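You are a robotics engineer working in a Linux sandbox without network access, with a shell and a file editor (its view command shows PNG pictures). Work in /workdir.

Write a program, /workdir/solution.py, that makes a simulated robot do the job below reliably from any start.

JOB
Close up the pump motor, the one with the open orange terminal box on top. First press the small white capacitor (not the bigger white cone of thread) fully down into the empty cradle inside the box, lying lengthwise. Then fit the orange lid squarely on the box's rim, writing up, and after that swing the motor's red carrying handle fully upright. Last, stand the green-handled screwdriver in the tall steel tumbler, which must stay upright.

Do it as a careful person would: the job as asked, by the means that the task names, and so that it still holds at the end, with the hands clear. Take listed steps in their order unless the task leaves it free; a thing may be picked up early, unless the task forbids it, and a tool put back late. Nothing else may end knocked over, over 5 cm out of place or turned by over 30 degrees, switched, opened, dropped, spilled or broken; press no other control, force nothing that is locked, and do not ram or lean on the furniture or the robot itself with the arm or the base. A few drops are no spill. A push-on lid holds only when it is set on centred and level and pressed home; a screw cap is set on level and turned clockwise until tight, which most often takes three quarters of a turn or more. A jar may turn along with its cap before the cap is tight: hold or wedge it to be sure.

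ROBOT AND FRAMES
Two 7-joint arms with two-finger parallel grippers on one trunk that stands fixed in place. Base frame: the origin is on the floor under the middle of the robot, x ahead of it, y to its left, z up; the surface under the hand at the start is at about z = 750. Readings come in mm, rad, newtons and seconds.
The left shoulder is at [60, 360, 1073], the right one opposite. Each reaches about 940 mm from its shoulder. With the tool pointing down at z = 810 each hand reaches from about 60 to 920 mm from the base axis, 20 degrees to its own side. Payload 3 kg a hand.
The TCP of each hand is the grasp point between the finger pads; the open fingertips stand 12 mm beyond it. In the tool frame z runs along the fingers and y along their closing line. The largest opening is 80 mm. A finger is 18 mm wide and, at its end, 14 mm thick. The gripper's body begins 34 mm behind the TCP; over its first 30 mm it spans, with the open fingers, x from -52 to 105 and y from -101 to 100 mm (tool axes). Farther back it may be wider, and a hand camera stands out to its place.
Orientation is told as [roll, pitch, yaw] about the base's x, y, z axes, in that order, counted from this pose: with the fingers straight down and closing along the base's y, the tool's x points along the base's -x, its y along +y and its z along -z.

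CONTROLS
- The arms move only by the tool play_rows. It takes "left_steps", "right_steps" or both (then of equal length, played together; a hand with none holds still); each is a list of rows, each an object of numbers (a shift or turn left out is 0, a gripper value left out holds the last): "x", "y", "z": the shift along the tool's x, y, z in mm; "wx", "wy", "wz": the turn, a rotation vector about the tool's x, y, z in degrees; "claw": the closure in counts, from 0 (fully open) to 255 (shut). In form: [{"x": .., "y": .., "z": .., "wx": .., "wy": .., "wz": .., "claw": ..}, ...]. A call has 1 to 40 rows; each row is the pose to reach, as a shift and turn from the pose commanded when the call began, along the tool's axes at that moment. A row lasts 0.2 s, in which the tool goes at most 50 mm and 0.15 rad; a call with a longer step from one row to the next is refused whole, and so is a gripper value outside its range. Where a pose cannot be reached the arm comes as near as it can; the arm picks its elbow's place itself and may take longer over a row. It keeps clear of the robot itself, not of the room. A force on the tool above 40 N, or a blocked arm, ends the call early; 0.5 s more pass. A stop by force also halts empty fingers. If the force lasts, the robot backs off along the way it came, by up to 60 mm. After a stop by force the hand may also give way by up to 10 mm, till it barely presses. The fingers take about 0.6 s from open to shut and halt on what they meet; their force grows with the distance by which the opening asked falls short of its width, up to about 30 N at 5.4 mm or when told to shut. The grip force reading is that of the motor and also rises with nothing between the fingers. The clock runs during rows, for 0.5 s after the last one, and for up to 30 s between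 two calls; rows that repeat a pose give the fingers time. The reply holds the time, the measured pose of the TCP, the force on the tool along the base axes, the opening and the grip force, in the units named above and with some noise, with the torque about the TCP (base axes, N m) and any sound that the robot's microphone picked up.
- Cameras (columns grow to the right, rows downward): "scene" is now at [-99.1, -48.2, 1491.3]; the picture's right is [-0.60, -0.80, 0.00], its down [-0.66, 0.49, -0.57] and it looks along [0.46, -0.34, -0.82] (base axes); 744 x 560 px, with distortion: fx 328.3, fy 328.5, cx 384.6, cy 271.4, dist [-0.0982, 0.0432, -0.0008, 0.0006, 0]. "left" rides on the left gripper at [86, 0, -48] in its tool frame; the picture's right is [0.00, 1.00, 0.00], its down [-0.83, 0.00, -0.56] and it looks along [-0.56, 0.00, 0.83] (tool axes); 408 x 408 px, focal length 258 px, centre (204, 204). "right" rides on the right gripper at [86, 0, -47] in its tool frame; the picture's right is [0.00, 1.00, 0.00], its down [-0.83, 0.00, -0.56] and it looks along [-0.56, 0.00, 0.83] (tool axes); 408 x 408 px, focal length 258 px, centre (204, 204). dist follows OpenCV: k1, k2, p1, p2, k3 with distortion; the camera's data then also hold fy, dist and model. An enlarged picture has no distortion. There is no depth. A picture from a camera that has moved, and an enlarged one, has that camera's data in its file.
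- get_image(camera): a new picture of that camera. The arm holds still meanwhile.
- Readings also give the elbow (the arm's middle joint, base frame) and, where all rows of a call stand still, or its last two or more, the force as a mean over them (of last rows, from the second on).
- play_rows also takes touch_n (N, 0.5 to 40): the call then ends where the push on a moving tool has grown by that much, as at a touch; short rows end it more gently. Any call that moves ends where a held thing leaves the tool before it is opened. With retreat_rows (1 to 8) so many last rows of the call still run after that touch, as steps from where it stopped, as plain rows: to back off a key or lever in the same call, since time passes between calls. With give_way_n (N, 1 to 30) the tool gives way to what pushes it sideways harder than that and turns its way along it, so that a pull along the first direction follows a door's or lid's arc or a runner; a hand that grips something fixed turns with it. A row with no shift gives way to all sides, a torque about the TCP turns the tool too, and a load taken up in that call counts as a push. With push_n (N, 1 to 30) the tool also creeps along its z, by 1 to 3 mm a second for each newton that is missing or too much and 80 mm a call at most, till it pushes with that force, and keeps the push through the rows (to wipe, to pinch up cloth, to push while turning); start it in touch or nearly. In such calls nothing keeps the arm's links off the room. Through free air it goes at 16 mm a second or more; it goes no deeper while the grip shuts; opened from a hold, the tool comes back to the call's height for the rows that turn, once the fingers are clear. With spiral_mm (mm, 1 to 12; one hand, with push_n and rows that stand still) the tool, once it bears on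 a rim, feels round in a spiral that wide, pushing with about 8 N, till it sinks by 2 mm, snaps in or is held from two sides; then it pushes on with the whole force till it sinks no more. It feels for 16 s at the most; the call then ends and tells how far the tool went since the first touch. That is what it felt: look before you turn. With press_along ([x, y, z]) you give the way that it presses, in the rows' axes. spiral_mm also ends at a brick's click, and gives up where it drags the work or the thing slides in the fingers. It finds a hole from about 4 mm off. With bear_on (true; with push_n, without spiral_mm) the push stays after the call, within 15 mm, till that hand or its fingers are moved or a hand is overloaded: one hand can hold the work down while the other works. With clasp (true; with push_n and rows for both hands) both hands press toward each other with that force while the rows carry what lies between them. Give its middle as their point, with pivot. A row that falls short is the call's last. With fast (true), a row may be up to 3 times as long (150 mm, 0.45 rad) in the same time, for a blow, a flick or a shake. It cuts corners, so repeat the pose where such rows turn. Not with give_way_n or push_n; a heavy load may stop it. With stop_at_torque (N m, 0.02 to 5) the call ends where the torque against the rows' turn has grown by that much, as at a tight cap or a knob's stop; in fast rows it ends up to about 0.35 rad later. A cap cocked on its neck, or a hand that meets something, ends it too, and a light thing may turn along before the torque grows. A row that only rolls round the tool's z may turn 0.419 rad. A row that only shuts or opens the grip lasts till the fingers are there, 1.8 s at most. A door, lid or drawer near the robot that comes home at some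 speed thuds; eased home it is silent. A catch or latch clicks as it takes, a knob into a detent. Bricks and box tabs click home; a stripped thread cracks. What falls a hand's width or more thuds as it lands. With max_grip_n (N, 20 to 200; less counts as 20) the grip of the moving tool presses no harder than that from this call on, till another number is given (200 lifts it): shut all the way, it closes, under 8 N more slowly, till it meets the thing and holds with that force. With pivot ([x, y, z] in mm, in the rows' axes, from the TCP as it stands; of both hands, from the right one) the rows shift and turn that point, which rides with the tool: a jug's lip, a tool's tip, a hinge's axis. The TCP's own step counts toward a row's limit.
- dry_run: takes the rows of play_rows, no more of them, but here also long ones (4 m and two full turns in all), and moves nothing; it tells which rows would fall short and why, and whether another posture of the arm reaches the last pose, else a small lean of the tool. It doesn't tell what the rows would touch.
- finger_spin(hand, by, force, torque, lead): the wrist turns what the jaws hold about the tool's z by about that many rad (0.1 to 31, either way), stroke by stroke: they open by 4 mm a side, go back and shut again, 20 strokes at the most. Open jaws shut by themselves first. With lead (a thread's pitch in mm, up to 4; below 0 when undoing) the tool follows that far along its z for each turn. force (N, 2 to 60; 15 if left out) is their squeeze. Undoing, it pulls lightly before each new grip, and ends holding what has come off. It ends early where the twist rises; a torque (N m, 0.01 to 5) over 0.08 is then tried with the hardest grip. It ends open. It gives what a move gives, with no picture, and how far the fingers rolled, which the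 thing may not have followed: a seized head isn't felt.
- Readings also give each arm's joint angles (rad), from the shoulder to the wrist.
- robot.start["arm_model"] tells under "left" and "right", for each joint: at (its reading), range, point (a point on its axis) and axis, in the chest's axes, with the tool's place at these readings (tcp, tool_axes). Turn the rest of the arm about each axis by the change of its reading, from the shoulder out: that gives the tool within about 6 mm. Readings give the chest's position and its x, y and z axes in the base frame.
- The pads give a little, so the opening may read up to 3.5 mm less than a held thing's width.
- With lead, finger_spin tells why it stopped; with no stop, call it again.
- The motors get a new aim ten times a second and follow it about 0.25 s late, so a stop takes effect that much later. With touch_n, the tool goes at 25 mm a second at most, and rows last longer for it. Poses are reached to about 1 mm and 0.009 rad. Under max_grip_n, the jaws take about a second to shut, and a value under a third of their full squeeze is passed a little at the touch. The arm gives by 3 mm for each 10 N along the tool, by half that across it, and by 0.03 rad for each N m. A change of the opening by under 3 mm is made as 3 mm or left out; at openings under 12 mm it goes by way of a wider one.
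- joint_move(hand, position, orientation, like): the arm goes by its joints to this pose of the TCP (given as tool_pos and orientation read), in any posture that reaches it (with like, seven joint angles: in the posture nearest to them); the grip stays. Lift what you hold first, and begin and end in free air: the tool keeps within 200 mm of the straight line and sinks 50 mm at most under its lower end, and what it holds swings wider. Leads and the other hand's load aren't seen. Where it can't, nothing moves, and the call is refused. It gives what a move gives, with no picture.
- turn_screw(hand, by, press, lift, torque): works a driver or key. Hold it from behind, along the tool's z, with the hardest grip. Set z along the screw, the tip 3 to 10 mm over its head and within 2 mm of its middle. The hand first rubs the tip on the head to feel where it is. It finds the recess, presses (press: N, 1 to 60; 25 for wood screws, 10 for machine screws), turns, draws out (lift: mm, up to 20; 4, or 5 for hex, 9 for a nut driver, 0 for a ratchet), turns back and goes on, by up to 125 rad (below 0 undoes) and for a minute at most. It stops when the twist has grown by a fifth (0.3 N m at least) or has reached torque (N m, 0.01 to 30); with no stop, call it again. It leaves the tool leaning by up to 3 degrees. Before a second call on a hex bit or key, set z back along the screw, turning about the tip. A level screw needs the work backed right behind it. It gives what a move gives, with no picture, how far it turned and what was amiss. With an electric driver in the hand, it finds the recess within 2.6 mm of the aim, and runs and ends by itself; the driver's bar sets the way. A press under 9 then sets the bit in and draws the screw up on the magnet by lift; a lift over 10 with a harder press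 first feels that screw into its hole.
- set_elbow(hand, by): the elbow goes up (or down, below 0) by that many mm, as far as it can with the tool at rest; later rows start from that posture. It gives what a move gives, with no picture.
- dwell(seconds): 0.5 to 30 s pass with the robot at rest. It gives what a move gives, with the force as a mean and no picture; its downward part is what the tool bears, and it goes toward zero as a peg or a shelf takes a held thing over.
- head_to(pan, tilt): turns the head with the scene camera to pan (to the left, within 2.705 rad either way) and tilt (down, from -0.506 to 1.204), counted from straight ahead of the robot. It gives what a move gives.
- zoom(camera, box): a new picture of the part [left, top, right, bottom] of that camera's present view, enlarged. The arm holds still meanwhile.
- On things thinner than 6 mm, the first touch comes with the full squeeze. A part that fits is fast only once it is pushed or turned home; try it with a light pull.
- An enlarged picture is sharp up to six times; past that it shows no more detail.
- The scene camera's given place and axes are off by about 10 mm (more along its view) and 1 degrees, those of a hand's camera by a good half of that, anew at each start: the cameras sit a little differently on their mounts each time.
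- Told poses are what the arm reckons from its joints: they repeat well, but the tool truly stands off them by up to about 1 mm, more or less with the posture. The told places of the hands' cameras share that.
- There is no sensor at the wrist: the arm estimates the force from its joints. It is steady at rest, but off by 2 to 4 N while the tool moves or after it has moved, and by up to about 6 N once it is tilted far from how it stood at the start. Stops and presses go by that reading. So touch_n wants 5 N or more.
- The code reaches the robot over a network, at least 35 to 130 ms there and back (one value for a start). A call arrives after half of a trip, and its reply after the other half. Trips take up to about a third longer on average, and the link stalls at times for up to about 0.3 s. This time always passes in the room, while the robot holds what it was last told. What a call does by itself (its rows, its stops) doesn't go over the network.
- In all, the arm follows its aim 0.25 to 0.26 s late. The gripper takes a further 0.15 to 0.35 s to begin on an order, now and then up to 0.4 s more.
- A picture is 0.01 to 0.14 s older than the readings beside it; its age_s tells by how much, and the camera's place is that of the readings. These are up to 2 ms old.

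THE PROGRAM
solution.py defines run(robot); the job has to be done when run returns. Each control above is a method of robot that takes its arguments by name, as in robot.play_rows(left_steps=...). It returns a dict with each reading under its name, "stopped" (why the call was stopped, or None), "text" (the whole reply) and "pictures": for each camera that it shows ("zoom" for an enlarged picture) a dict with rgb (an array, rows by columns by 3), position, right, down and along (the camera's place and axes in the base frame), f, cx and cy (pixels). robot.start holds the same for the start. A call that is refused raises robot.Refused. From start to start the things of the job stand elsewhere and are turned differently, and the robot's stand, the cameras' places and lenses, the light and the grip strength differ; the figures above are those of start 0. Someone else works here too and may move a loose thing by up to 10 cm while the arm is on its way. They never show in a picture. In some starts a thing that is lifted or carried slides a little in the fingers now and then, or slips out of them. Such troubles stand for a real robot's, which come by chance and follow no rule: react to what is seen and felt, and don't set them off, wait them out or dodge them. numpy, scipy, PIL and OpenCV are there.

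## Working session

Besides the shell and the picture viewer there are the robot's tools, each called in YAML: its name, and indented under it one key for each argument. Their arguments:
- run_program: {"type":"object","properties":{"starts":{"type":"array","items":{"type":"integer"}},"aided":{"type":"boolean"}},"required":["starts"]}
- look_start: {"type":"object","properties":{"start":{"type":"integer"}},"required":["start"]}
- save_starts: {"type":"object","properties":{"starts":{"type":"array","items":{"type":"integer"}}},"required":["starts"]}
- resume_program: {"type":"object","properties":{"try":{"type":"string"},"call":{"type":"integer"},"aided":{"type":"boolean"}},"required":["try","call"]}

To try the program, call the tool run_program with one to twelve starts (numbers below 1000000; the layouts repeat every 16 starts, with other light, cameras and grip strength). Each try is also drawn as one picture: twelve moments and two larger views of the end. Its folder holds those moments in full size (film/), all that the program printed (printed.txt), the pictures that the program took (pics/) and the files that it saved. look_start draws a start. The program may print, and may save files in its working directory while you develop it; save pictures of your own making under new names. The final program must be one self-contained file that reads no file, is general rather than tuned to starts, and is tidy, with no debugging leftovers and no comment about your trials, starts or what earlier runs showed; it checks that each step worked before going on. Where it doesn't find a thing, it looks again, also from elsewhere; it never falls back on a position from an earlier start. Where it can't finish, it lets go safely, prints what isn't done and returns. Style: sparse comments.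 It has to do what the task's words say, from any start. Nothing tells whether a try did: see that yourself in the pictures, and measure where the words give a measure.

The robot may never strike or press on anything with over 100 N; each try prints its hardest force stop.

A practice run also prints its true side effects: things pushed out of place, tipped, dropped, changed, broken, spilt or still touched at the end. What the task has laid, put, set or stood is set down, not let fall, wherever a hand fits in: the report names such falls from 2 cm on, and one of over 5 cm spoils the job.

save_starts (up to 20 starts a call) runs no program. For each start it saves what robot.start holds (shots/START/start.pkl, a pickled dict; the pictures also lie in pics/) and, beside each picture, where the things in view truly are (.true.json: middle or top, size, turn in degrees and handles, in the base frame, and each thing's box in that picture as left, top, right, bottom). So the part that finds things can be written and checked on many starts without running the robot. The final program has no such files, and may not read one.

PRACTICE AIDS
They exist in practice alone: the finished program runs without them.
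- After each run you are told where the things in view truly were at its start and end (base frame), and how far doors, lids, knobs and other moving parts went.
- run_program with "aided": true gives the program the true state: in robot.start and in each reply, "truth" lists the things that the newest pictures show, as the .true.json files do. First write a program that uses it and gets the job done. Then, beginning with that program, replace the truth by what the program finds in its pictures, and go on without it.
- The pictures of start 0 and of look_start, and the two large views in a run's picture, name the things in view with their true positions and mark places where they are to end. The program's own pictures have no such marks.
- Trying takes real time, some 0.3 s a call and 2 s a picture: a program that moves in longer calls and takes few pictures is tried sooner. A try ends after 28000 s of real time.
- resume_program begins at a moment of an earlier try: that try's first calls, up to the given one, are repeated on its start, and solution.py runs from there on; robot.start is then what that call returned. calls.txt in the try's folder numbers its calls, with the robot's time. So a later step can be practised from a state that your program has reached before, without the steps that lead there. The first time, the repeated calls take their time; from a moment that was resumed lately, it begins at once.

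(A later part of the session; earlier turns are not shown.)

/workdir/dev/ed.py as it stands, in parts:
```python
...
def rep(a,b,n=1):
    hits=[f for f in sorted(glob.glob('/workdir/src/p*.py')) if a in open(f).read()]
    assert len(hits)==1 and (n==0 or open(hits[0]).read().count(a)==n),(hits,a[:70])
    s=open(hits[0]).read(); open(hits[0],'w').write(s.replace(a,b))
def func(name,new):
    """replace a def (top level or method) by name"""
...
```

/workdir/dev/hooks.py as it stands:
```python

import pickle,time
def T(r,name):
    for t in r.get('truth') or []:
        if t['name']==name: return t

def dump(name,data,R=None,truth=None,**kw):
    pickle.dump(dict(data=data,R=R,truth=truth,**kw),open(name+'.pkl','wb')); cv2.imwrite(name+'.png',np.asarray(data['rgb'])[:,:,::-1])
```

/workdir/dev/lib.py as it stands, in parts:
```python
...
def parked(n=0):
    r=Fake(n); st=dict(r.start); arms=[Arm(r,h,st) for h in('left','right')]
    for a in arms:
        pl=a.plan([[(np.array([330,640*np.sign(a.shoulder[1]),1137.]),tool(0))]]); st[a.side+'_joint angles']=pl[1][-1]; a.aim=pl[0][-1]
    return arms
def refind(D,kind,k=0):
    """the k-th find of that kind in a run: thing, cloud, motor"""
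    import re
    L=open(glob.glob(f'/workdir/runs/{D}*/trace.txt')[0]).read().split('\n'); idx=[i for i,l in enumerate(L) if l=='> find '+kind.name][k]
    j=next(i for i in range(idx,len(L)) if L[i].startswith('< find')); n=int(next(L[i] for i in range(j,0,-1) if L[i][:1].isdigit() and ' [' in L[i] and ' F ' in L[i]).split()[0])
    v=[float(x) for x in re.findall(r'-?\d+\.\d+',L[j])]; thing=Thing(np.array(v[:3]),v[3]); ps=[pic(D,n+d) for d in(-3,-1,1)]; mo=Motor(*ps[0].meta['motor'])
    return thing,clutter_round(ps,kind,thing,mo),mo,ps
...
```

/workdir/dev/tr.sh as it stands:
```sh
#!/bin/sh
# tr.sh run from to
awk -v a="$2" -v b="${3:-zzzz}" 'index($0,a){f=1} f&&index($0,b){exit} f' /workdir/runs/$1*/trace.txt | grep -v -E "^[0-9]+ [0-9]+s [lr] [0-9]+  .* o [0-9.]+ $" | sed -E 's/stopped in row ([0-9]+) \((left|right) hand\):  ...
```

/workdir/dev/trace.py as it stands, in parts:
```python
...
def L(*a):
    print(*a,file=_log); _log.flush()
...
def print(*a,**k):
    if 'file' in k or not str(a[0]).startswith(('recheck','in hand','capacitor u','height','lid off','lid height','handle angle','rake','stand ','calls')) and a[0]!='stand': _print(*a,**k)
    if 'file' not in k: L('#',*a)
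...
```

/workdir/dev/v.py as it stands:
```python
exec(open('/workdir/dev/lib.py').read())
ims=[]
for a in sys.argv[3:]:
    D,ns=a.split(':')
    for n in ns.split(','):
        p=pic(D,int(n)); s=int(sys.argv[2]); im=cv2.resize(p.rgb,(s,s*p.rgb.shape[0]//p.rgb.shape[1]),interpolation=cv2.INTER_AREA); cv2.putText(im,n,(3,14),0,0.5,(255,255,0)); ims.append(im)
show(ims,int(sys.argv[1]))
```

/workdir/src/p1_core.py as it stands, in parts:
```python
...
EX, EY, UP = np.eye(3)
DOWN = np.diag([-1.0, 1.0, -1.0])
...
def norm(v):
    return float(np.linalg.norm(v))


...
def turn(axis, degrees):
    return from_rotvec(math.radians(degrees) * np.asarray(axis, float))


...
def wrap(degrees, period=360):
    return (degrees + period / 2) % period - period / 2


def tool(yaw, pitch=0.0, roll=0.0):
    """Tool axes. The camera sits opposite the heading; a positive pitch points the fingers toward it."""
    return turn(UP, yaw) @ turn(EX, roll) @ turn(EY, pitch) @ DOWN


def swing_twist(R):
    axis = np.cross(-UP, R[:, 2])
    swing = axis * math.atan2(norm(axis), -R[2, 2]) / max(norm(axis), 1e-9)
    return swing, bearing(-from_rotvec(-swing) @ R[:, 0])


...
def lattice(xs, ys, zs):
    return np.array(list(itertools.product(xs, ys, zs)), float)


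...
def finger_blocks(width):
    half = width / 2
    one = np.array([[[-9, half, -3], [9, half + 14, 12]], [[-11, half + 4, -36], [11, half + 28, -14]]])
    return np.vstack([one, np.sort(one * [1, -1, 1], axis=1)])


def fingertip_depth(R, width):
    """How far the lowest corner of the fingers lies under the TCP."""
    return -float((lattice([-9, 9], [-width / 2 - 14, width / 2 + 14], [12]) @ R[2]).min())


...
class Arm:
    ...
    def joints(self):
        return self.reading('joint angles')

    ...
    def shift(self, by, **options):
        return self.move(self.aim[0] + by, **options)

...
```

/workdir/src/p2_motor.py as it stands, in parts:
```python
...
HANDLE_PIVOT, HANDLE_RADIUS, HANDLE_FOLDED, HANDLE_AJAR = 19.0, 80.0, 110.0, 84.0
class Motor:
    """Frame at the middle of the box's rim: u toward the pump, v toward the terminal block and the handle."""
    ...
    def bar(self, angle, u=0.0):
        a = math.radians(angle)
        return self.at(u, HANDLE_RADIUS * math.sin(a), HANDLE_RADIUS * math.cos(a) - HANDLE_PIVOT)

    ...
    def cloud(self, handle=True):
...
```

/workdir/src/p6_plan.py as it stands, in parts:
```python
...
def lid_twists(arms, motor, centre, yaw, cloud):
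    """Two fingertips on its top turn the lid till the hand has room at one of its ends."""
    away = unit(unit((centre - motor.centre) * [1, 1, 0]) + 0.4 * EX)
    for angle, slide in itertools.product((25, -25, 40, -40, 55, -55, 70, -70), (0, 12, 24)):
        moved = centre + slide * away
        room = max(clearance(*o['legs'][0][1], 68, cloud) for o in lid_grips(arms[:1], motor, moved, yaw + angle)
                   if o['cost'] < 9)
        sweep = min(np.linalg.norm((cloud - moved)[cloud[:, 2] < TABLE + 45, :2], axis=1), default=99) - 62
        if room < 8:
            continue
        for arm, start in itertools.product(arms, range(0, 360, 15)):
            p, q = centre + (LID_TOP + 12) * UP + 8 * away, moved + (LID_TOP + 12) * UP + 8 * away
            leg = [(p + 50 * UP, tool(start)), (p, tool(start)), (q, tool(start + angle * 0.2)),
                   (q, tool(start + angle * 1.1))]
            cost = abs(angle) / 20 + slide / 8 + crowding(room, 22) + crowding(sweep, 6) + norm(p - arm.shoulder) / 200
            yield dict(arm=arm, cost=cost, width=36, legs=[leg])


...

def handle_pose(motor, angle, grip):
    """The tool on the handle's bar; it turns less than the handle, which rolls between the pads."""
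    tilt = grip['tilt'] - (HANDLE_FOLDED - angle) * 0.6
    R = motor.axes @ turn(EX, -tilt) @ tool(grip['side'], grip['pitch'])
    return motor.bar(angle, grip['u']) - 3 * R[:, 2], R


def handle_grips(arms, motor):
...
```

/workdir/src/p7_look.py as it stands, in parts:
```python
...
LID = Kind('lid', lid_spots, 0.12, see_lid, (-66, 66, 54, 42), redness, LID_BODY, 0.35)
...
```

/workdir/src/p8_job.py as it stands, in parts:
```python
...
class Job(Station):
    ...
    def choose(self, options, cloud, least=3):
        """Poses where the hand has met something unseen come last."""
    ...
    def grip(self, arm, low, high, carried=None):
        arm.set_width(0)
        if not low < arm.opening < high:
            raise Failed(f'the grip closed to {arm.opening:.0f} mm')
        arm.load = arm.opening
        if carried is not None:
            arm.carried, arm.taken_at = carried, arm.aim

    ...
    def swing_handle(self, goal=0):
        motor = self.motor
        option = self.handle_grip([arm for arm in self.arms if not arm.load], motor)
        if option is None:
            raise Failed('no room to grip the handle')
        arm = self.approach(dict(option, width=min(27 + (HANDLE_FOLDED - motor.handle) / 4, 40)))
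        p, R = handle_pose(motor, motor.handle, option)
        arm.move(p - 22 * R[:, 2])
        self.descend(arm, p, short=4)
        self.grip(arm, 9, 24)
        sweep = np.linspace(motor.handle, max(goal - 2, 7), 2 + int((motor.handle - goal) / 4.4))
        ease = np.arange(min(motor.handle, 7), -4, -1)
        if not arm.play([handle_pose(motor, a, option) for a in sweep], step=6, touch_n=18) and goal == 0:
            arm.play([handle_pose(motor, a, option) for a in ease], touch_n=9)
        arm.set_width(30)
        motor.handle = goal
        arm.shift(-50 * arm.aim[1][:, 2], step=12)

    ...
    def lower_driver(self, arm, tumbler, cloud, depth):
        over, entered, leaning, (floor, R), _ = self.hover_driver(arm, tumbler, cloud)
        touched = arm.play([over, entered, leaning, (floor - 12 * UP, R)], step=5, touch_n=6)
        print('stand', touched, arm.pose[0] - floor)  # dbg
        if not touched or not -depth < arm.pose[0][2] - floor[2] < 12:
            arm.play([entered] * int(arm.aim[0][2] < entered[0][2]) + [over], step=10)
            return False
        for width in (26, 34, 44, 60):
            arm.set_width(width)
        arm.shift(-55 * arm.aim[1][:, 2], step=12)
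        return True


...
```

```bash
cd /workdir; python dev/v.py 3 420 040_start235:134,212,214,226,237,239; cat src/p5_things.py | sed -n '1,130p'
```

```text
# ---------------------------------------------------------------- loose things

Thing = collections.namedtuple('Thing', 'centre yaw')
CAPACITOR_RADIUS, CAPACITOR_BLADES = 15.5, 6.0
GRIP_RADIUS, DRIVER_TIP, DRIVER_AXIS = 12.0, 136.0, 10.5
TUMBLER_RADIUS, TUMBLER_HEIGHT, TUMBLER_FLOOR = 37.0, 114.0, 7.0


def turned_body(profile, sides):
    angles = np.arange(sides) * 2 * math.pi / sides
    return np.array([[x, r * math.cos(a), r * math.sin(a)] for x, r in profile for a in angles])


CAPACITOR_BODY = turned_body([(-29, 14), (-27, 16), (27.5, 16), (29, 14.5)], 24)
DRIVER_BODY = turned_body([(-34, 8.5), (-26, 12), (24, 12), (46, 10.5), (52, 5)], 12)
LID_BODY = np.vstack([lattice([-55, 55], [-43, 43], [LID_LIP, LID_FLANGE]), lattice([-53, 53], [-27, 27], [LID_TOP]),
                      lattice([-39, 39], [-41, 41], [LID_TOP])])
UPTURNED_BODY = LID_BODY * [1.03, 1.04, -1]


def paleness(rgb):
    return np.sqrt(rgb.min(-1) + 10) / 6


def greenness(rgb):
    return ramp((rgb[..., 1] - np.maximum(rgb[..., 0], rgb[..., 2])) / (rgb[..., 1] + 12), 0.02, 0.3)


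def redness(rgb):
    return np.log((rgb[..., 0] + 25) / (rgb[..., 2] + 25)) + 0.5 * np.log(rgb[..., 0] + 25)


def bar_spots(picture, image, plan, length, width, rim=7):
    """Places where the image is high in an oblong and low all round it: (score, thing), the best first."""
    image = picture.sample(plan.points, cv2.GaussianBlur(image, (0, 0), 1.0))
    n = int((math.hypot(length, width) / 2 + 2 * rim) / plan.cell)
    y, x = np.mgrid[-n:n + 1, -n:n + 1] * plan.cell
    yaws, responses = np.arange(0, 180, 10), []
    for angle in np.radians(yaws):
        a, b = x * math.cos(angle) + y * math.sin(angle), y * math.cos(angle) - x * math.sin(angle)
        over_a, over_b = np.abs(a) - length / 2, np.abs(b) - width / 2
        ends = (np.abs(over_a - rim) < rim * 0.6) & (over_b < 0)
        sides = (np.abs(over_b - rim) < rim * 0.6) & (over_a < 0)
        inside, *around = [cv2.filter2D(image, -1, (k / k.sum()).astype(np.float32), borderType=cv2.BORDER_REPLICATE)
                           for k in ((over_a < 0) & (over_b < 0), ends & (a > 0), ends & (a < 0),
                                     sides & (b > 0), sides & (b < 0))]
        responses.append(inside - 0.6 * np.mean(around, 0) - 0.4 * np.max(around, 0))
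    best, which = np.max(responses, 0) * picture.covers(plan.points, 8), np.argmax(responses, 0)
    return [(score, Thing(plan.at([j, i]), float(yaws[which[round(i), round(j)]])))
            for j, i, score in peaks(best, int(width * 0.7 / plan.cell), 6)]


def fit_outline(picture, image, body, place, x, reaches=(7, 3.5, 2), prior=(0.02, 0.02, 0.02, 2)):
    """Move a convex body, posed by place(x), till its outline lies where the image falls off.

    Blur may grow or shrink the outline a little. Gives x and the share of the outline that was found.
    """
    x = start = np.r_[x, 0.0]
    stiffness = np.square(prior)
    for reach in reaches:
        p, R = place(x)
        scale = picture.focal[0] / norm(picture.position - p)
        pixels = picture.project(p + body @ R.T)
        hull = cv2.convexHull(pixels.astype(np.float32), returnPoints=False).ravel()
        lengths = np.r_[0, np.cumsum(np.linalg.norm(pixels[np.roll(hull, -1)] - pixels[hull], axis=1))]
        along = (np.arange(120) + 0.5) / 120 * lengths[-1]
        k = np.searchsorted(lengths, along) - 1
        a, b, t = hull[k], np.roll(hull, -1)[k], ((along - lengths[k]) / np.diff(lengths)[k])[:, None]
        own = body[a] * (1 - t) + body[b] * t
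        normals = (pixels[b] - pixels[a])[:, ::-1] * [1, -1] / np.diff(lengths)[k][:, None]
        at, offsets = picture.project(p + own @ R.T), np.arange(-reach, reach + 0.01, 0.125)
        lines = at[:, None] + normals[:, None] * (offsets[:, None] + x[-1]) * scale
        smooth, half = cv2.GaussianBlur(image, (0, 0), max(0.6, 0.3 * scale)), normals[:, None] * max(1, 0.6 * scale)
        fall = read_pixels(smooth, lines - half) - read_pixels(smooth, lines + half)
        best = (fall * (1 - 0.4 * (offsets / reach) ** 2)).argmax(1)
        strength, edge = fall[np.arange(120), best], lines[np.arange(120), best]
        weight = ramp(strength / max(np.percentile(strength, 70), 0.12), 0.2, 0.7) * picture.covers(p + own @ R.T, 2)

        def misses(x):
            p, R = place(x)
            return ((picture.project(p + own @ R.T) - edge) * normals).sum(1) / scale + x[-1]

        for _ in range(6):
            miss = misses(x)
            J = np.array([misses(x + step) - miss for step in np.eye(len(x)) / 100]) * 100
            weighted = J * weight ** 2 / (1 + (4 * miss / reach) ** 2)
            x = x - np.linalg.solve(weighted @ J.T + np.diag(stiffness), weighted @ miss + stiffness * (x - start))
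    return x[:-1], float((weight * (np.abs(misses(x)) < 1.0)).mean()) * (abs(x[-1]) < 2)


def fit_lying(picture, image, body, guess, **options):
    def place(x):
        return np.array([x[0], x[1], guess.centre[2]]), turn(UP, x[2])

    x, share = fit_outline(picture, image, body, place, [*guess.centre[:2], guess.yaw], **options)
    return Thing(place(x)[0], x[2]), share


def patch(thing, xs, ys, z=0.0):
    return thing.centre + lattice(xs, ys, [z]) @ turn(UP, thing.yaw).T


def capacitor_spots(picture, centre, half, z=TABLE + CAPACITOR_RADIUS):
    return bar_spots(picture, paleness(picture.rgb), Plan([*centre[:2], z], half, 2.5), 58, 31)


def see_capacitor(picture, centre, half, z=TABLE + CAPACITOR_RADIUS):
    """The middle of its body and the heading of its blades, or None."""
    pale = paleness(picture.rgb)
    fits = [fit_lying(picture, pale, CAPACITOR_BODY, guess)
            for score, guess in capacitor_spots(picture, centre, half, z)[:3] if score > 0.25]
    for thing, share in sorted(fits, key=lambda fit: -fit[1]):
        rgb = picture.sample(patch(thing, np.arange(-26, 27), np.arange(-11, 12), 11))
        if share > 0.6 and np.median(hue_saturation(rgb[None])[1]) < 0.3:
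            return max((thing, Thing(thing.centre, thing.yaw + 180)), key=lambda t: blade_evidence(picture, t, rgb))
    return None


def blade_evidence(picture, thing, body_rgb):
    white = np.percentile(body_rgb, 80, axis=0)
    xs, ys = np.arange(30, 35, 0.5), np.arange(-11, 11, 0.5)
    hue, saturation, value = hue_saturation(picture.sample(patch(thing, xs, ys))[None] / white.astype(np.float32) * 220)
    brass = ramp(-np.abs(hue - 38), -22, -12) * ramp(saturation, 0.3, 0.55) * ramp(value, 35, 70)
    ink = picture.sample(patch(thing, np.arange(19, 26, 0.5), ys, 12)).max(-1) < 0.6 * white.max()
    return min(brass.mean(), 0.08) + 0.5 * min(ink.mean(), 0.08)


def lid_spots(picture, centre, half):
```

View /workdir/pics/v.png

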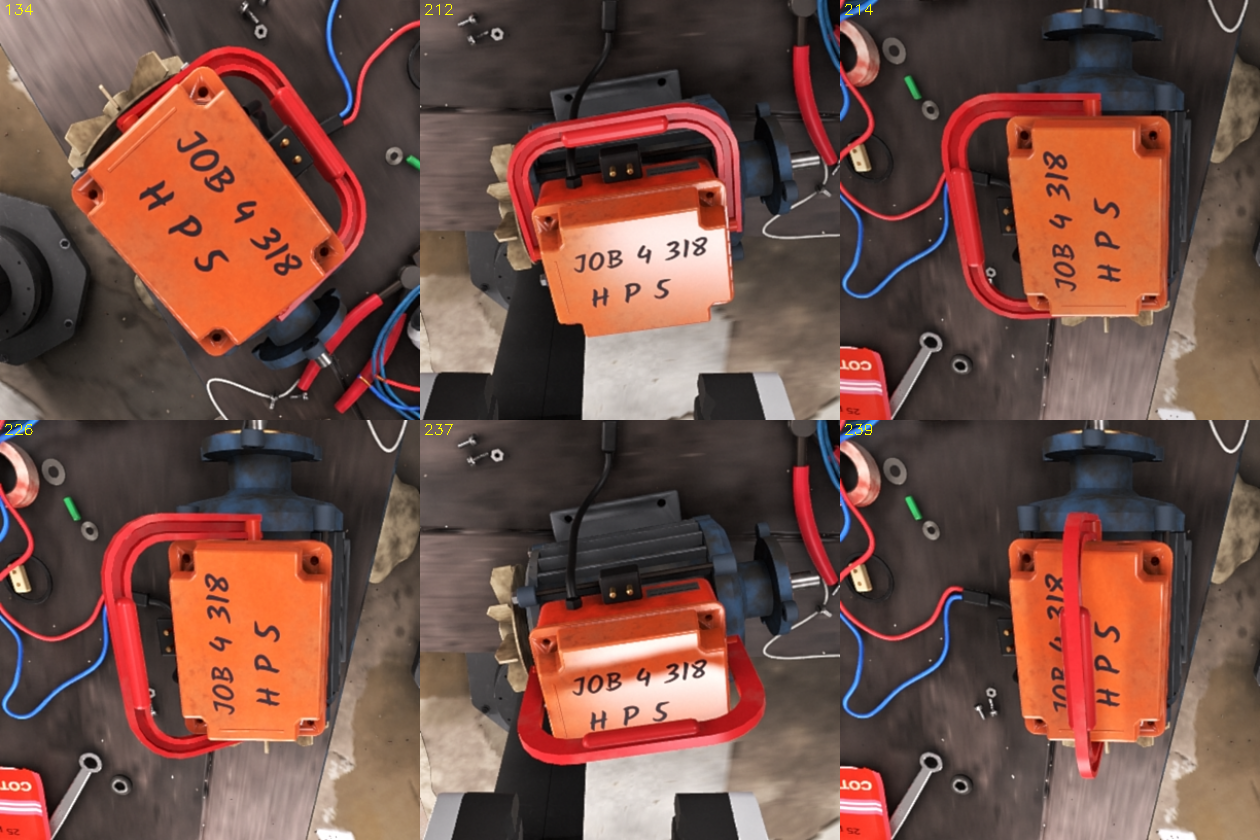

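```bash
cd /workdir; cat dev/lib.py | head -40; cat > dev/hg.py <<'E'
exec(open('/workdir/dev/lib.py').read())
m=Motor([500,0,902],0); m.lid_on=True
def dense(low,high):
    counts=np.ceil((np.array(high)-low)/1.5).astype(int)+1
    P=lattice(*[np.linspace(a,b,n) for a,b,n in zip(low,high,counts)])
    P=P[((P==low)|(P==high)).any(1)]
    return P[P[:,1]>0]
lid=np.vstack([dense([-39,-41,3],[39,41,24]),dense([-53,-27,3],[53,27,24]),dense([-55,-43,-4],[55,43,3])])+m.centre
def fgap(p,R,cloud,w=17):
    q=(cloud-p)@R; g=99
    for low,high in np.vstack([finger_blocks(w),[[[-9,w/2,-14],[9,w/2+16,-3]],[[-9,-w/2-16,-14],[9,-w/2,-3]]]]):
        d=np.maximum(low-q,q-high); g=min(g,(np.linalg.norm(np.maximum(d,0),axis=1)+np.minimum(d.max(1),0)).min())
    return g
def pose(angle,grip,sched):
    tilt=sched(angle,grip['tilt'])
    R=m.axes@turn(EX,-tilt)@tool(grip['side'],grip['pitch'])
    return m.bar(angle,grip['u'])-3*R[:,2],R
S={'now':lambda a,t:t-(110-a)*0.6,'.45':lambda a,t:t-(110-a)*0.45,'quad':lambda a,t:t-66*((110-a)/110)**2,'1.5':lambda a,t:t-66*((110-a)/110)**1.5}
for name,s in S.items():
  print(name)
  for tilt in (48,52,58,66):
    row=[]
    for pitch in (0,15,30,45,55,-30):
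        g=dict(side=0,pitch=pitch,tilt=tilt,u=26)
        gs=[(fgap(*pose(a,g,s),lid),a) for a in range(110,-1,-5)]
        row.append('%5.1f@%3d'%min(gs))
    print('  ',tilt,*row)
E
python dev/hg.py; grep -h -A1 "> swing_handle" runs/0{37,40}*/trace.txt | grep choose | cut -c1-100
```

```text
import sys,glob,os
for f in sorted(glob.glob('/workdir/src/p*.py')): exec(compile(open(f).read(),f,'exec'))
exec(open('/workdir/dev/hooks.py').read())
def ld(f,mount=None):
    d=pickle.load(open(f if f.endswith('.pkl') else f+'.pkl','rb')); p=Picture(d['data'],d['R'],mount); p.meta=d; return p
def show(ims,cols,name='/workdir/pics/v.png'):
    H=max(i.shape[0] for i in ims); W=max(i.shape[1] for i in ims)
    M=np.zeros((H*((len(ims)+cols-1)//cols),W*cols,3),np.uint8)
    for k,i in enumerate(ims):
        i=np.clip(i,0,255).astype(np.uint8)
        if i.ndim==2: i=np.dstack([i]*3)
        M[k//cols*H:k//cols*H+i.shape[0],k%cols*W:k%cols*W+i.shape[1]]=i
    cv2.imwrite(name,M[:,:,::-1])
np.set_printoptions(suppress=True,precision=2,linewidth=200)
def lp(f):
    d=pickle.load(open(f,'rb')); p=Picture(d['data'],d['R'],d['mount']); p.meta=d; return p
def pics(D,who=''): return [lp(f) for f in sorted(glob.glob(f'/workdir/runs/{D}/p[0-9]*{who}*.pkl'))]
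def pic(D,n): return lp(glob.glob(f'/workdir/runs/{D}*/p{n:03d}_*.pkl')[0])
def cloud_view(p,cloud,c,half=220):
    pl=Plan([c[0],c[1],TABLE],half,1.0); im=p.sample(pl.points).copy(); top={}
    for q in cloud[np.argsort(cloud[:,2])]:
        j,i=np.round(q[:2]-pl.centre[:2]).astype(int)+pl.count; h=min(1,(q[2]-TABLE)/150); cv2.circle(im,(int(j),int(i)),1,(255*h,255*(1-h),255*(1-h)*0.3+200*h*(q[2]>TABLE+120)),-1)
    return im[::-1]
def outline(p,pts,im=None,col=(0,255,0),s=1):
    im=cv2.resize(p.rgb,None,fx=s,fy=s) if im is None else im
    px=(p.project(pts)+0.5)*s-0.5; cv2.polylines(im,[np.round(cv2.convexHull(px.astype(np.float32))).astype(int)],True,col); return im
def true_axes(t): return turn(UP,t['yaw'])@turn(EY,t.get('tilt',0))
class Fake:
    def __init__(s,n): s.start=pickle.load(open(f'/workdir/shots/{n}/start.pkl','rb'))
def parked(n=0):
    r=Fake(n); st=dict(r.start); arms=[Arm(r,h,st) for h in('left','right')]
    for a in arms:
        pl=a.plan([[(np.array([330,640*np.sign(a.shoulder[1]),1137.]),tool(0))]]); st[a.side+'_joint angles']=pl[1][-1]; a.aim=pl[0][-1]
    return arms
def refind(D,kind,k=0):
    """the k-th find of that kind in a run: thing, cloud, motor"""
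    import re
    L=open(glob.glob(f'/workdir/runs/{D}*/trace.txt')[0]).read().split('\n'); idx=[i for i,l in enumerate(L) if l=='> find '+kind.name][k]
    j=next(i for i in range(idx,len(L)) if L[i].startswith('< find')); n=int(next(L[i] for i in range(j,0,-1) if L[i][:1].isdigit() and ' [' in L[i] and ' F ' in L[i]).split()[0])
    v=[float(x) for x in re.findall(r'-?\d+\.\d+',L[j])]; thing=Thing(np.array(v[:3]),v[3]); ps=[pic(D,n+d) for d in(-3,-1,1)]; mo=Motor(*ps[0].meta['motor'])
now
   48   0.5@ 55   0.1@ 55   0.1@ 55  -0.1@ 55  -0.3@ 55   0.0@ 55
   52   1.7@ 55  -0.1@ 55  -0.2@ 55  -0.2@ 55  -0.2@ 55  -0.2@ 55
   58   4.0@ 55   2.1@ 55   1.0@ 55   0.5@ 55   0.5@ 55   0.7@ 55
   66   5.6@ 60   3.9@ 60   3.0@ 60   2.6@ 60   2.7@ 60   2.9@ 60
.45
   48   3.3@ 55   1.5@ 55   0.4@ 55   0.1@ 55  -0.0@ 55   0.2@ 55
   52   4.3@ 60   2.8@ 55   1.7@ 55   1.2@ 55   1.3@ 55   1.5@ 55
   58   5.5@ 60   3.8@ 60   2.9@ 60   2.6@ 60   2.7@ 60   2.8@ 60
   66   8.3@ 60   6.3@ 60   5.0@ 60   4.6@ 60   4.8@ 60   5.0@ 60
quad
   48   5.2@ 60   3.6@ 60   2.9@ 60   2.6@ 55   2.7@ 60   2.8@ 60
   52   6.4@ 60   4.5@ 60   3.4@ 60   3.0@ 60   3.1@ 60   3.3@ 60
   58   8.6@ 60   6.6@ 60   5.4@ 60   4.9@ 60   5.1@ 60   5.3@ 60
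   66  11.5@ 50   9.5@ 50   8.3@ 50   7.8@ 50   8.0@ 50   8.2@ 50
1.5
   48   3.9@ 55   1.9@ 55   0.9@ 55   0.4@ 55   0.4@ 55   0.6@ 55
   52   4.6@ 60   3.3@ 55   2.1@ 55   1.6@ 55   1.8@ 55   2.0@ 55
   58   6.2@ 60   4.3@ 60   3.2@ 60   2.8@ 60   3.0@ 60   3.2@ 60
   66   9.2@ 60   7.2@ 60   5.9@ 60   5.5@ 60   5.6@ 60   5.9@ 60
choose left cost 3.9 gap 11 links 66 slack 27 yaw -59 [-0.68 -0.64 -0.35] [609.1, -87.9, 856.7] cpu 
choose left cost 1.9 gap 9 links 105 slack 52 yaw -71 [-0.76 -0.41 -0.51] [610.8, 107.7, 857.2] cpu 
choose right cost 4.6 gap 8 links 72 slack 51 yaw -108 [-0.6   0.72 -0.35] [661.0, -148.2, 856.7] cp
choose left cost 2.5 gap 11 links 116 slack 20 yaw -69 [-0.4  -0.59 -0.7 ] [663.6, -138.5, 894.9] cp
choose right cost 0.0 gap 9 links 121 slack 65 yaw -79 [-0.77 -0.15 -0.62] [561.0, -143.8, 857.5] cp
choose left cost 0.0 gap 22 links 174 slack 91 yaw -79 [-0.14 -0.03 -0.99] [531.6, -144.3, 949.9] cp
choose right cost 1.4 gap 13 links 83 slack 82 yaw -79 [-0.9  -0.18 -0.41] [511.5, -194.7, 856.9] cp
choose left cost 3.9 gap 11 links 72 slack 60 yaw -59 [-0.68 -0.64 -0.35] [608.6, 11.6, 856.7] cpu 0
choose right cost 0.0 gap 9 links 121 slack 65 yaw -79 [-0.77 -0.15 -0.62] [561.2, -144.0, 857.5] cp
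choose right cost 1.4 gap 13 links 83 slack 83 yaw -79 [-0.9  -0.17 -0.41] [511.0, -194.1, 856.9] cp
choose left cost 1.9 gap 9 links 105 slack 51 yaw -71 [-0.76 -0.41 -0.51] [610.8, 104.6, 857.2] cpu 
choose left cost 3.9 gap 11 links 72 slack 58 yaw -59 [-0.68 -0.64 -0.35] [611.3, 11.4, 856.7] cpu 0
choose left cost 3.9 gap 11 links 65 slack 75 yaw -59 [-0.68 -0.64 -0.35] [611.2, 111.7, 856.7] cpu 
choose right cost 0.0 gap 9 links 121 slack 64 yaw -79 [-0.77 -0.15 -0.62] [562.2, -145.0, 857.5] cp
choose left cost 1.9 gap 9 links 105 slack 51 yaw -71 [-0.76 -0.41 -0.51] [611.9, 106.2, 857.2] cpu 
choose right cost 1.4 gap 13 links 83 slack 82 yaw -79 [-0.9  -0.17 -0.41] [511.8, -194.2, 856.9] cp
choose left cost 3.9 gap 11 links 72 slack 58 yaw -59 [-0.68 -0.64 -0.35] [610.4, 12.1, 856.7] cpu 0
choose right cost 1.4 gap 13 links 83 slack 81 yaw -79 [-0.9  -0.18 -0.41] [512.1, -194.8, 856.9] cp
choose left cost 1.9 gap 9 links 105 slack 52 yaw -71 [-0.75 -0.41 -0.51] [610.7, 105.5, 857.2] cpu 
choose left cost 3.9 gap 11 links 72 slack 59 yaw -59 [-0.68 -0.64 -0.35] [609.5, 11.3, 856.7] cpu 0
choose right cost 0.6 gap 11 links 109 slack 47 yaw -79 [-0.83 -0.16 -0.53] [559.7, -144.7, 857.2] c
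choose right cost 1.4 gap 13 links 83 slack 82 yaw -79 [-0.9  -0.17 -0.41] [511.8, -194.0, 856.9] cp
choose left cost 1.9 gap 9 links 105 slack 52 yaw -71 [-0.75 -0.41 -0.51] [610.7, 105.2, 857.2] cpu 
choose right cost 0.6 gap 11 links 109 slack 61 yaw -79 [-0.83 -0.16 -0.53] [559.2, -190.2, 857.2] c
choose right cost 4.6 gap 8 links 72 slack 51 yaw -107 [-0.6   0.72 -0.35] [660.4, -147.1, 856.7] cp
choose left cost 2.5 gap 11 links 116 slack 21 yaw -69 [-0.4  -0.59 -0.7 ] [663.0, -137.5, 894.9] cp
choose left cost 2.0 gap 12 links 152 slack 14 yaw -76 [-0.32 -0.33 -0.89] [647.6, -146.3, 934.9] cp
```

```bash
cd /workdir; cat dev/ed.py; cat >> dev/hg.py <<'E'
print('NEW')
def pose(angle,grip,sched):
    tilt=sched(angle,grip['tilt']); a=math.radians(abs(grip['pitch']))
    R=m.axes@turn(EX,-tilt)@tool(grip['side'],grip['pitch'])
    return m.bar(angle,grip['u'])-(12-9*(1-math.sin(a))/math.cos(a))*R[:,2],R
for mid in (30,34,38,42):
  s=lambda a,t:np.interp(a,[0,55,110],[-10,mid,t])
  for tilt in (48,58):
    row=[]
    for pitch in (0,15,30,45,55,-30):
        g=dict(side=0,pitch=pitch,tilt=tilt,u=26)
        gs=[(fgap(*pose(a,g,s),lid),a) for a in range(110,-1,-5)]
        row.append('%5.1f@%3d'%min(gs))
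    print(mid,tilt,*row)
E
python dev/hg.py | sed -n '/NEW/,$p'; sed -n '40,80p' dev/lib.py
```

```text
import glob
def rep(a,b,n=1):
    hits=[f for f in sorted(glob.glob('/workdir/src/p*.py')) if a in open(f).read()]
    assert len(hits)==1 and (n==0 or open(hits[0]).read().count(a)==n),(hits,a[:70])
    s=open(hits[0]).read(); open(hits[0],'w').write(s.replace(a,b))
def func(name,new):
    """replace a def (top level or method) by name"""
    import re
    hits=[]
    for f in sorted(glob.glob('/workdir/src/p*.py')):
        s=open(f).read()
        for m in re.finditer(r'^( *)def '+name+r'\(',s,re.M):
            if len(m.group(1))<=4: hits.append((f,s,m))
    assert len(hits)==1,(name,len(hits))
    f,s,m=hits[0]; ind=len(m.group(1)); lines=s[m.start():].split('\n'); k=1
    while k<len(lines) and (not lines[k].strip() or len(lines[k])-len(lines[k].lstrip())>ind): k+=1
    while not lines[k-1].strip(): k-=1
    open(f,'w').write(s[:m.start()]+'\n'.join(([new.strip('\n')] if new else [])+lines[k+(0 if new else 1):]))
NEW
30 48   4.5@ 60   4.6@ 60   4.6@ 60   4.6@ 60   4.6@ 60   4.6@ 60
30 58   4.7@ 60   4.7@ 60   4.7@ 60   4.7@ 60   4.7@ 60   4.7@ 60
34 48   5.4@ 60   5.4@ 60   5.4@ 60   5.4@ 60   5.4@ 60   5.4@ 60
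34 58   5.7@ 60   5.7@ 60   5.7@ 60   5.7@ 60   5.7@ 60   5.7@ 60
38 48   6.6@ 60   6.6@ 60   6.6@ 60   6.6@ 60   6.6@ 60   6.6@ 60
38 58   6.9@ 60   6.9@ 60   6.9@ 60   6.9@ 60   6.9@ 60   6.9@ 60
42 48   7.9@ 60   7.9@ 60   7.9@ 60   7.9@ 60   7.9@ 60   7.9@ 60
42 58   8.3@ 60   8.3@ 60   8.3@ 60   8.3@ 60   8.3@ 60   8.3@ 60
    v=[float(x) for x in re.findall(r'-?\d+\.\d+',L[j])]; thing=Thing(np.array(v[:3]),v[3]); ps=[pic(D,n+d) for d in(-3,-1,1)]; mo=Motor(*ps[0].meta['motor'])
    return thing,clutter_round(ps,kind,thing,mo),mo,ps
def why(options,cloud,least,top=8):
    out=[]; c=collections.Counter()
    for o in options:
        a=o['arm']; sl=min(a.slack(*p) for l in o['legs'] for p in l)
        if sl<0: c['slack']+=1; continue
        _,f,*rest=o['legs'][0]; g=min(clearance(*p,o['width'],cloud) for p in [f]+densify(f,rest,35,0.2)); out.append((o['cost']+crowding(g)+100*(g<least),g,sl,o))
    out.sort(key=lambda x:x[0]); print(dict(c),len(out),sum(x[1]>=least for x in out))
    for cst,g,sl,o in out[:top]:
        a=o['arm']; pl=a.plan(o['legs']); s='noIK'; p,R=o['legs'][0][1]
        if pl: b,rr=a.chain.links(pl[1][-1]); s=(round((b[:,2]-rr).min()),min(round(np.linalg.norm(cloud-x,axis=1).min()-y) for x,y in zip(b,rr)))
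        print(f'{a.side[0]} c{cst:.1f} gap{g:.0f} slack{sl:.0f} yaw{swing_twist(R)[1]:.0f}',R[:,2].round(2),p.round(),s,{k:v for k,v in o.items() if k in('side','pitch','tilt','u','on_top')})
```

```bash
cd /workdir; cat > dev/sd.py <<'E'
exec(open('/workdir/dev/lib.py').read())
import re
for D in sorted(glob.glob('/workdir/runs/03[0-9]*')+glob.glob('/workdir/runs/04*')):
    try: L=open(D+'/trace.txt').read().split('\n'); J={l.split()[0]:l.split() for l in open(D+'/joints.txt')}
    except: continue
    for i,l in enumerate(L):
        if l.startswith('# stand True') and ' o 26' in L[i+1]+' o 26' and re.search(r' o 2[56]',L[i+1]):
            j=J[L[i+1].split()[0]]; p=np.array(j[9:12],float); R=Rotation.from_euler('xyz',np.array(j[12:15],float)).as_matrix()@DOWN
            F=[np.array(eval(re.search(r'F (\[.*?\])',L[i+k]).group(1))) for k in range(1,6)]
            print(D[-12:],p[2],round(p[2]-fingertip_depth(R,44)-864,1),'dF',[round(norm(f-F[0]),1) for f in F[1:]])
E
python dev/sd.py | sort -k3 -n | head -30
```

```text
040_start224 880.8 -4.4 dF [0.3, 3.9, 1.0, 1.0]
037_start203 890.7 8.8 dF [0.4, 0.5, 0.5, 3.4]
040_start235 891.5 9.6 dF [0.1, 0.2, 0.3, 1.3]
037_start209 897.0 11.8 dF [0.3, 0.4, 0.3, 1.8]
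040_start230 895.7 11.8 dF [0.1, 0.1, 0.2, 1.5]
040_start225 898.3 13.1 dF [0.1, 0.2, 0.1, 2.6]
040_start226 899.8 13.2 dF [0.4, 0.3, 0.1, 1.2]
037_start206 900.4 13.7 dF [0.2, 0.5, 0.3, 2.1]
037_start210 900.2 13.7 dF [0.2, 0.2, 1.3, 0.7]
040_start222 900.5 13.8 dF [0.3, 0.1, 0.2, 3.0]
037_start208 899.4 14.1 dF [0.1, 0.1, 0.1, 1.0]
037_start200 897.5 14.3 dF [0.2, 0.2, 0.1, 1.2]
040_start231 900.2 14.4 dF [0.1, 0.2, 0.2, 2.3]
040_start213 899.9 14.7 dF [0.1, 0.1, 0.0, 1.6]
040_start202 899.5 14.9 dF [0.3, 0.3, 0.3, 2.3]
040_start221 899.1 15.2 dF [0.0, 0.2, 0.2, 1.2]
040_start227 899.7 15.4 dF [0.5, 0.2, 0.3, 1.5]
037_start201 900.7 15.5 dF [0.2, 0.2, 0.2, 1.8]
037_start207 900.6 16.7 dF [0.1, 0.1, 0.2, 2.0]
040_start228 901.6 17.6 dF [0.3, 0.1, 0.1, 2.2]
037_start204 900.1 18.2 dF [0.2, 1.9, 1.9, 1.2]
037_start205 905.6 20.6 dF [0.1, 0.1, 0.1, 0.9]
```

```bash
cd /workdir; cat dev/x0.py dev/x1.py dev/mk.sh; cat > dev/e.py <<'E'
from ed import *
func('handle_pose','''
def handle_pose(motor, angle, grip):
    """The tool on the handle's bar, which rolls between the pads; the fingertips stay clear of the lid's edge."""
    tilt, pitch = np.interp(angle, [0, 55, HANDLE_FOLDED], [-10, 38, grip['tilt']]), math.radians(abs(grip['pitch']))
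    R = motor.axes @ turn(EX, -tilt) @ tool(grip['side'], grip['pitch'])
    return motor.bar(angle, grip['u']) - (12 - 9 * (1 - math.sin(pitch)) / math.cos(pitch)) * R[:, 2], R
''')
rep('''        for width in (26, 34, 44, 60):
''','''        # The lower finger has to pass over the rim as it opens.
        lacking = tumbler.centre[2] + 5 + fingertip_depth(R, 44) - arm.pose[0][2]
        print('lacking', lacking)  # dbg
        if lacking > 0:
            arm.shift(lacking * UP, step=5)
        for width in (26, 34, 44, 60):
''')
E
cd dev; python e.py; cd ..; cat > dev/hg2.py <<'E'
exec(open('/workdir/dev/lib.py').read())
arms=parked(0)
for c in ((429,-179),(529,121),(529,21),(479,-129),(479,-179),(529,-79),(579,-129)):
  for ang in (110,84,52):
    row=[]
    for a in arms:
        m=Motor([*c,902],-79.2); m.lid_on=True; m.handle=ang
        o=choose(handle_grips([a],m),m.cloud(handle=False),6)
        row.append(a.side[0]+(' none' if o is None else ' c%.1f s%d p%d t%d u%d'%(o['cost'],o['side'],o['pitch'],o['tilt'],o['u'])))
    print(c,ang,row)
E
python dev/hg2.py | grep -v ^choose
```

```text
def resumed(robot):
    robot.start['pictures']={s:robot.get_image(camera=s)['pictures'][s] for s in('left','right')}
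    job = Job(robot)
    for a in job.arms:
        if a.opening < 70: a.set_width(70)
    job.use(None); robot.head_to(pan=0.0,tilt=0.8); r=robot.get_image(camera='scene'); b=np.array(T(r,'terminal box rim')['top'])
    job.try_over(b,300); job.measure_box(b,-79.2)
    return job
def _run(robot):
    job=resumed(robot)
    job.attempt(job.fit_lid, 4)
    job.attempt(job.finish, 2)
#!/bin/sh
cd /workdir; if [ "$1" = final ]; then cat src/p*.py | grep -v '# dbg$' > solution.py; else cat src/p*.py dev/hooks.py dev/trace.py $@ > solution.py; fi; python -m py_compile solution.py && wc -l solution.py
(429, -179) 110 ['l c1.2 s0 p-15 t52 u31', 'r c0.0 s0 p0 t52 u31']
(429, -179) 84 ['l c1.2 s0 p-15 t52 u26', 'r c0.0 s0 p0 t52 u31']
(429, -179) 52 ['l c0.0 s0 p0 t52 u26', 'r c0.0 s0 p0 t52 u26']
(529, 121) 110 ['l c0.4 s0 p0 t48 u31', 'r none']
(529, 121) 84 ['l c0.0 s0 p0 t52 u31', 'r c4.6 s0 p55 t52 u26']
(529, 121) 52 ['l c0.0 s0 p0 t52 u26', 'r c2.5 s0 p30 t52 u26']
(529, 21) 110 ['l c1.2 s0 p-15 t52 u31', 'r c4.6 s0 p55 t52 u26']
(529, 21) 84 ['l c1.2 s0 p-15 t52 u26', 'r c2.5 s0 p30 t52 u31']
(529, 21) 52 ['l c0.0 s0 p0 t52 u26', 'r c1.2 s0 p15 t52 u26']
(479, -129) 110 ['l c1.2 s0 p-15 t52 u31', 'r c0.0 s0 p0 t52 u31']
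(479, -129) 84 ['l c1.2 s0 p-15 t52 u26', 'r c0.0 s0 p0 t52 u31']
(479, -129) 52 ['l c0.0 s0 p0 t52 u0', 'r c0.0 s0 p0 t52 u26']
(479, -179) 110 ['l c3.1 s0 p-30 t58 u31', 'r c0.0 s0 p0 t52 u31']
(479, -179) 84 ['l c2.5 s0 p-30 t52 u26', 'r c0.0 s0 p0 t52 u31']
(479, -179) 52 ['l c1.2 s0 p-15 t52 u26', 'r c0.0 s0 p0 t52 u26']
(529, -79) 110 ['l c3.1 s0 p-30 t58 u31', 'r c2.5 s0 p30 t52 u31']
(529, -79) 84 ['l c1.6 s0 p-15 t48 u26', 'r c1.6 s0 p15 t48 u26']
(529, -79) 52 ['l c1.2 s0 p-15 t52 u26', 'r c0.0 s0 p0 t52 u26']
(579, -129) 110 ['l none', 'r c4.2 s0 p45 t48 u26']
(579, -129) 84 ['l c2.5 s0 p-30 t52 u0', 'r c3.8 s0 p45 t52 u26']
(579, -129) 52 ['l c2.5 s0 p-30 t52 u26', 'r c0.0 s0 p0 t52 u26']
```

```bash
cd /workdir; dev/tr.sh 040_start227 "find lid" "ready_driver" | head -70; dev/tr.sh 040_start213 "capacitor u" "find lid" | head -20; ls runs/040_start227 | grep pkl | sed -n '22,45p' | tr '\n' ' '
```

```text
> find lid
< find ([479.1,22.2,750],-177,950) cpu 0.9
choose None cpu 0.0
> twist_lid
choose left cost 6.9 gap 12 links 79 slack 261 yaw -120 [ 0.  0. -1.] [482.1,29.6,789] cpu 0.4
# recheck 0.82 [2.8 0.6 0. ] 0.1
81 147s l 7 {'touch_n': 6} [482.3,29.6,789.3] F [-2,-0.8,0.5] o 35.7 STOP7 
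82 151s l 15 {'push_n': 10} [488,40,789.1] F [-1.1,0.9,7.7] o 35.4 
> find lid
< find ([490.5,32.8,750],-139.6,824) cpu 0.5
choose left cost 3.2 gap 30 links 94 slack 241 yaw -140 [ 0.  0. -1.] [527.1,63.9,770.5] cpu 0.0
# recheck 0.78 [ 1.3 -1.   0. ] 0.0
94 165s l 6 {'touch_n': 6} [530.7,64.7,769.8] F [-1.2,0.2,-0.6] o 67.6 
> lay_lid
> sight_box
< sight_box ([477.6,-128.8,902],-79.2) cpu 0.1
102 180s l 10 {'touch_n': 6} [467.9,-78.1,924] F [-0.2,1,0.1] o 54.8 STOP10 
> seat_lid
# lid off [-3.3 -0.2  0. ] askew -0.2
109 191s l 10 {'touch_n': 6} [476.6,-126.6,939.9] F [-0.8,1.1,-1.7] o 40.0 STOP10 
110 192s l 3 {'push_n': 8} [476.6,-126.6,939.7] F [-2.3,2,9.7] o 40.0 
111 194s l 21 {'push_n': 8} [477.7,-128.1,938.2] F [-2.3,0,-0.9] o 40.0 STOP4 the force on the tool passed i
# lid height 0.2
113 196s l 7 {'push_n': 22} [478.1,-129,938] F [-4.2,5.1,21.7] o 40.0 
# lid off [0.4 0.9 0. ] askew -0.3
# capacitor u -3.1 v 0.3 askew 1.8
55 100s l 10 {'touch_n': 6} [489,113.6,914.5] F [-0.4,-1.3,-0.3] o 22.2 STOP10 the force on the tool passed 
56 101s l 3 {'push_n': 8} [489.1,112.8,914.5] F [-2.1,-1.1,7.2] o 22.2 
# height wall 0.5
60 108s l 10 {'touch_n': 6} [515.7,121.7,913.5] F [-1.1,-1.4,-0.1] o 22.6 STOP10 
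61 109s l 3 {'push_n': 8} [515.8,121.7,913.3] F [-3.6,-1.3,8.5] o 22.2 
62 111s l 7 {'push_n': 28} [515.8,121.5,913.3] F [-8.5,2.3,25.4] o 21.8 
# height -0.7
# capacitor u -2.9 v -0.2 askew 1.7
> take_lid
p053_capacitor_in_box.pkl p066_capacitor_in_box.pkl p068_scene_views.pkl p069_scene_views.pkl p070_scene_views.pkl p072_find.pkl p073_find.pkl p075_find.pkl p077_find.pkl p079_recheck.pkl p085_find.pkl p086_find.pkl p088_find.pkl p090_find.pkl p092_recheck.pkl p100_sight_holes.pkl p106_sight_holes.pkl p116_sight_holes.pkl p118_scene_views.pkl p119_scene_views.pkl p120_scene_views.pkl p122_find.pkl p123_find.pkl p125_find.pkl 
```

```bash
cd /workdir; python dev/v.py 4 315 040_start227:53,73,79,86,92,100,106,116; grep -E "^(55|111) " runs/040_start2{13,27}/trace.txt | cut -c1-330; cat runs/040_start227/printed.txt | head; grep -l . runs/040_start227/*.txt
```

```text
runs/040_start213/trace.txt:55 100s l 10 {'touch_n': 6} [489.0, 113.6, 914.5] F [-0.4, -1.3, -0.3] o 22.2 stopped in row 10 (left hand): the force on the tool passed 
runs/040_start227/trace.txt:55 107s l 2  [435.2, -136.8, 937.7] F [-1.2, -0.2, 0.1] o 21.5 
runs/040_start227/trace.txt:111 194s l 21 {'push_n': 8} [477.7, -128.1, 938.2] F [-2.3, 0.0, -0.9] o 40.0 stopped in row 4 (left hand): the force on the tool passed i
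runs/040_start227/calls.txt
runs/040_start227/joints.txt
runs/040_start227/trace.txt
```

View /workdir/pics/v.png

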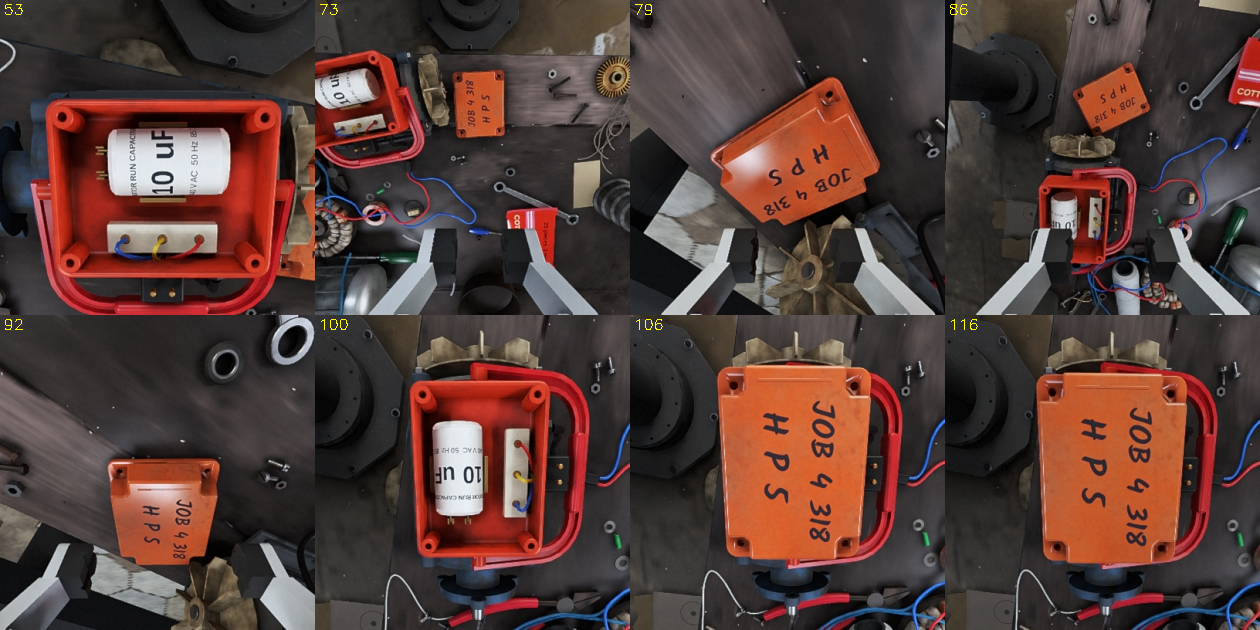

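```bash
cd /workdir; cat > dev/e.py <<'E'
from ed import *
rep("axis=1), default=99) - 62","axis=1), default=99) - 70")
E
cd dev; python e.py; cd ..; cat > dev/tw.py <<'E'
exec(open('/workdir/dev/lib.py').read())
arms=parked(0)
for D in sorted(glob.glob('/workdir/runs/0[34]*')):
    try: s=open(D+'/trace.txt').read()
    except: continue
    if '> twist_lid' not in s: continue
    try: th,cl,mo,ps=refind(D.split('/')[-1],LID)
    except Exception as e: continue
    cl=np.vstack([cl,mo.cloud()]); o=choose(lid_twists(arms,mo,*th,cl),cl)
    if o: leg=o['legs'][0]; print(D[-12:],th.centre.round(),round(th.yaw),'cost %.1f'%o['cost'],(leg[-1][0]-leg[1][0]).round(),round(wrap(swing_twist(leg[-1][1])[1]-swing_twist(leg[1][1])[1])))
E
python dev/tw.py | grep -v ^choose; dev/mk.sh
```

```text
/030_start43 [504.  48. 777.] 122 cost 4.2 [0. 0. 0.] 28
037_start200 [501.  70. 750.] -176 cost 8.0 [ 5. 23.  0.] -44
037_start203 [546.  28. 750.] -166 cost 7.5 [ 5. 24.  0.] 28
037_start205 [437. -16. 750.] 171 cost 7.2 [10. 22.  0.] -27
037_start210 [498. 190. 750.] -4 cost 5.5 [ 3. 12.  0.] -28
040_start221 [438. -15. 750.] -10 cost 7.2 [10. 22.  0.] -27
040_start226 [495. 190. 750.] -4 cost 5.5 [ 2. 12.  0.] -28
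040_start227 [479.  22. 750.] -177 cost 7.5 [ 9. 22.  0.] 28
040_start235 [545.  28. 750.] -166 cost 7.5 [ 5. 24.  0.] 28
1937 solution.py
```

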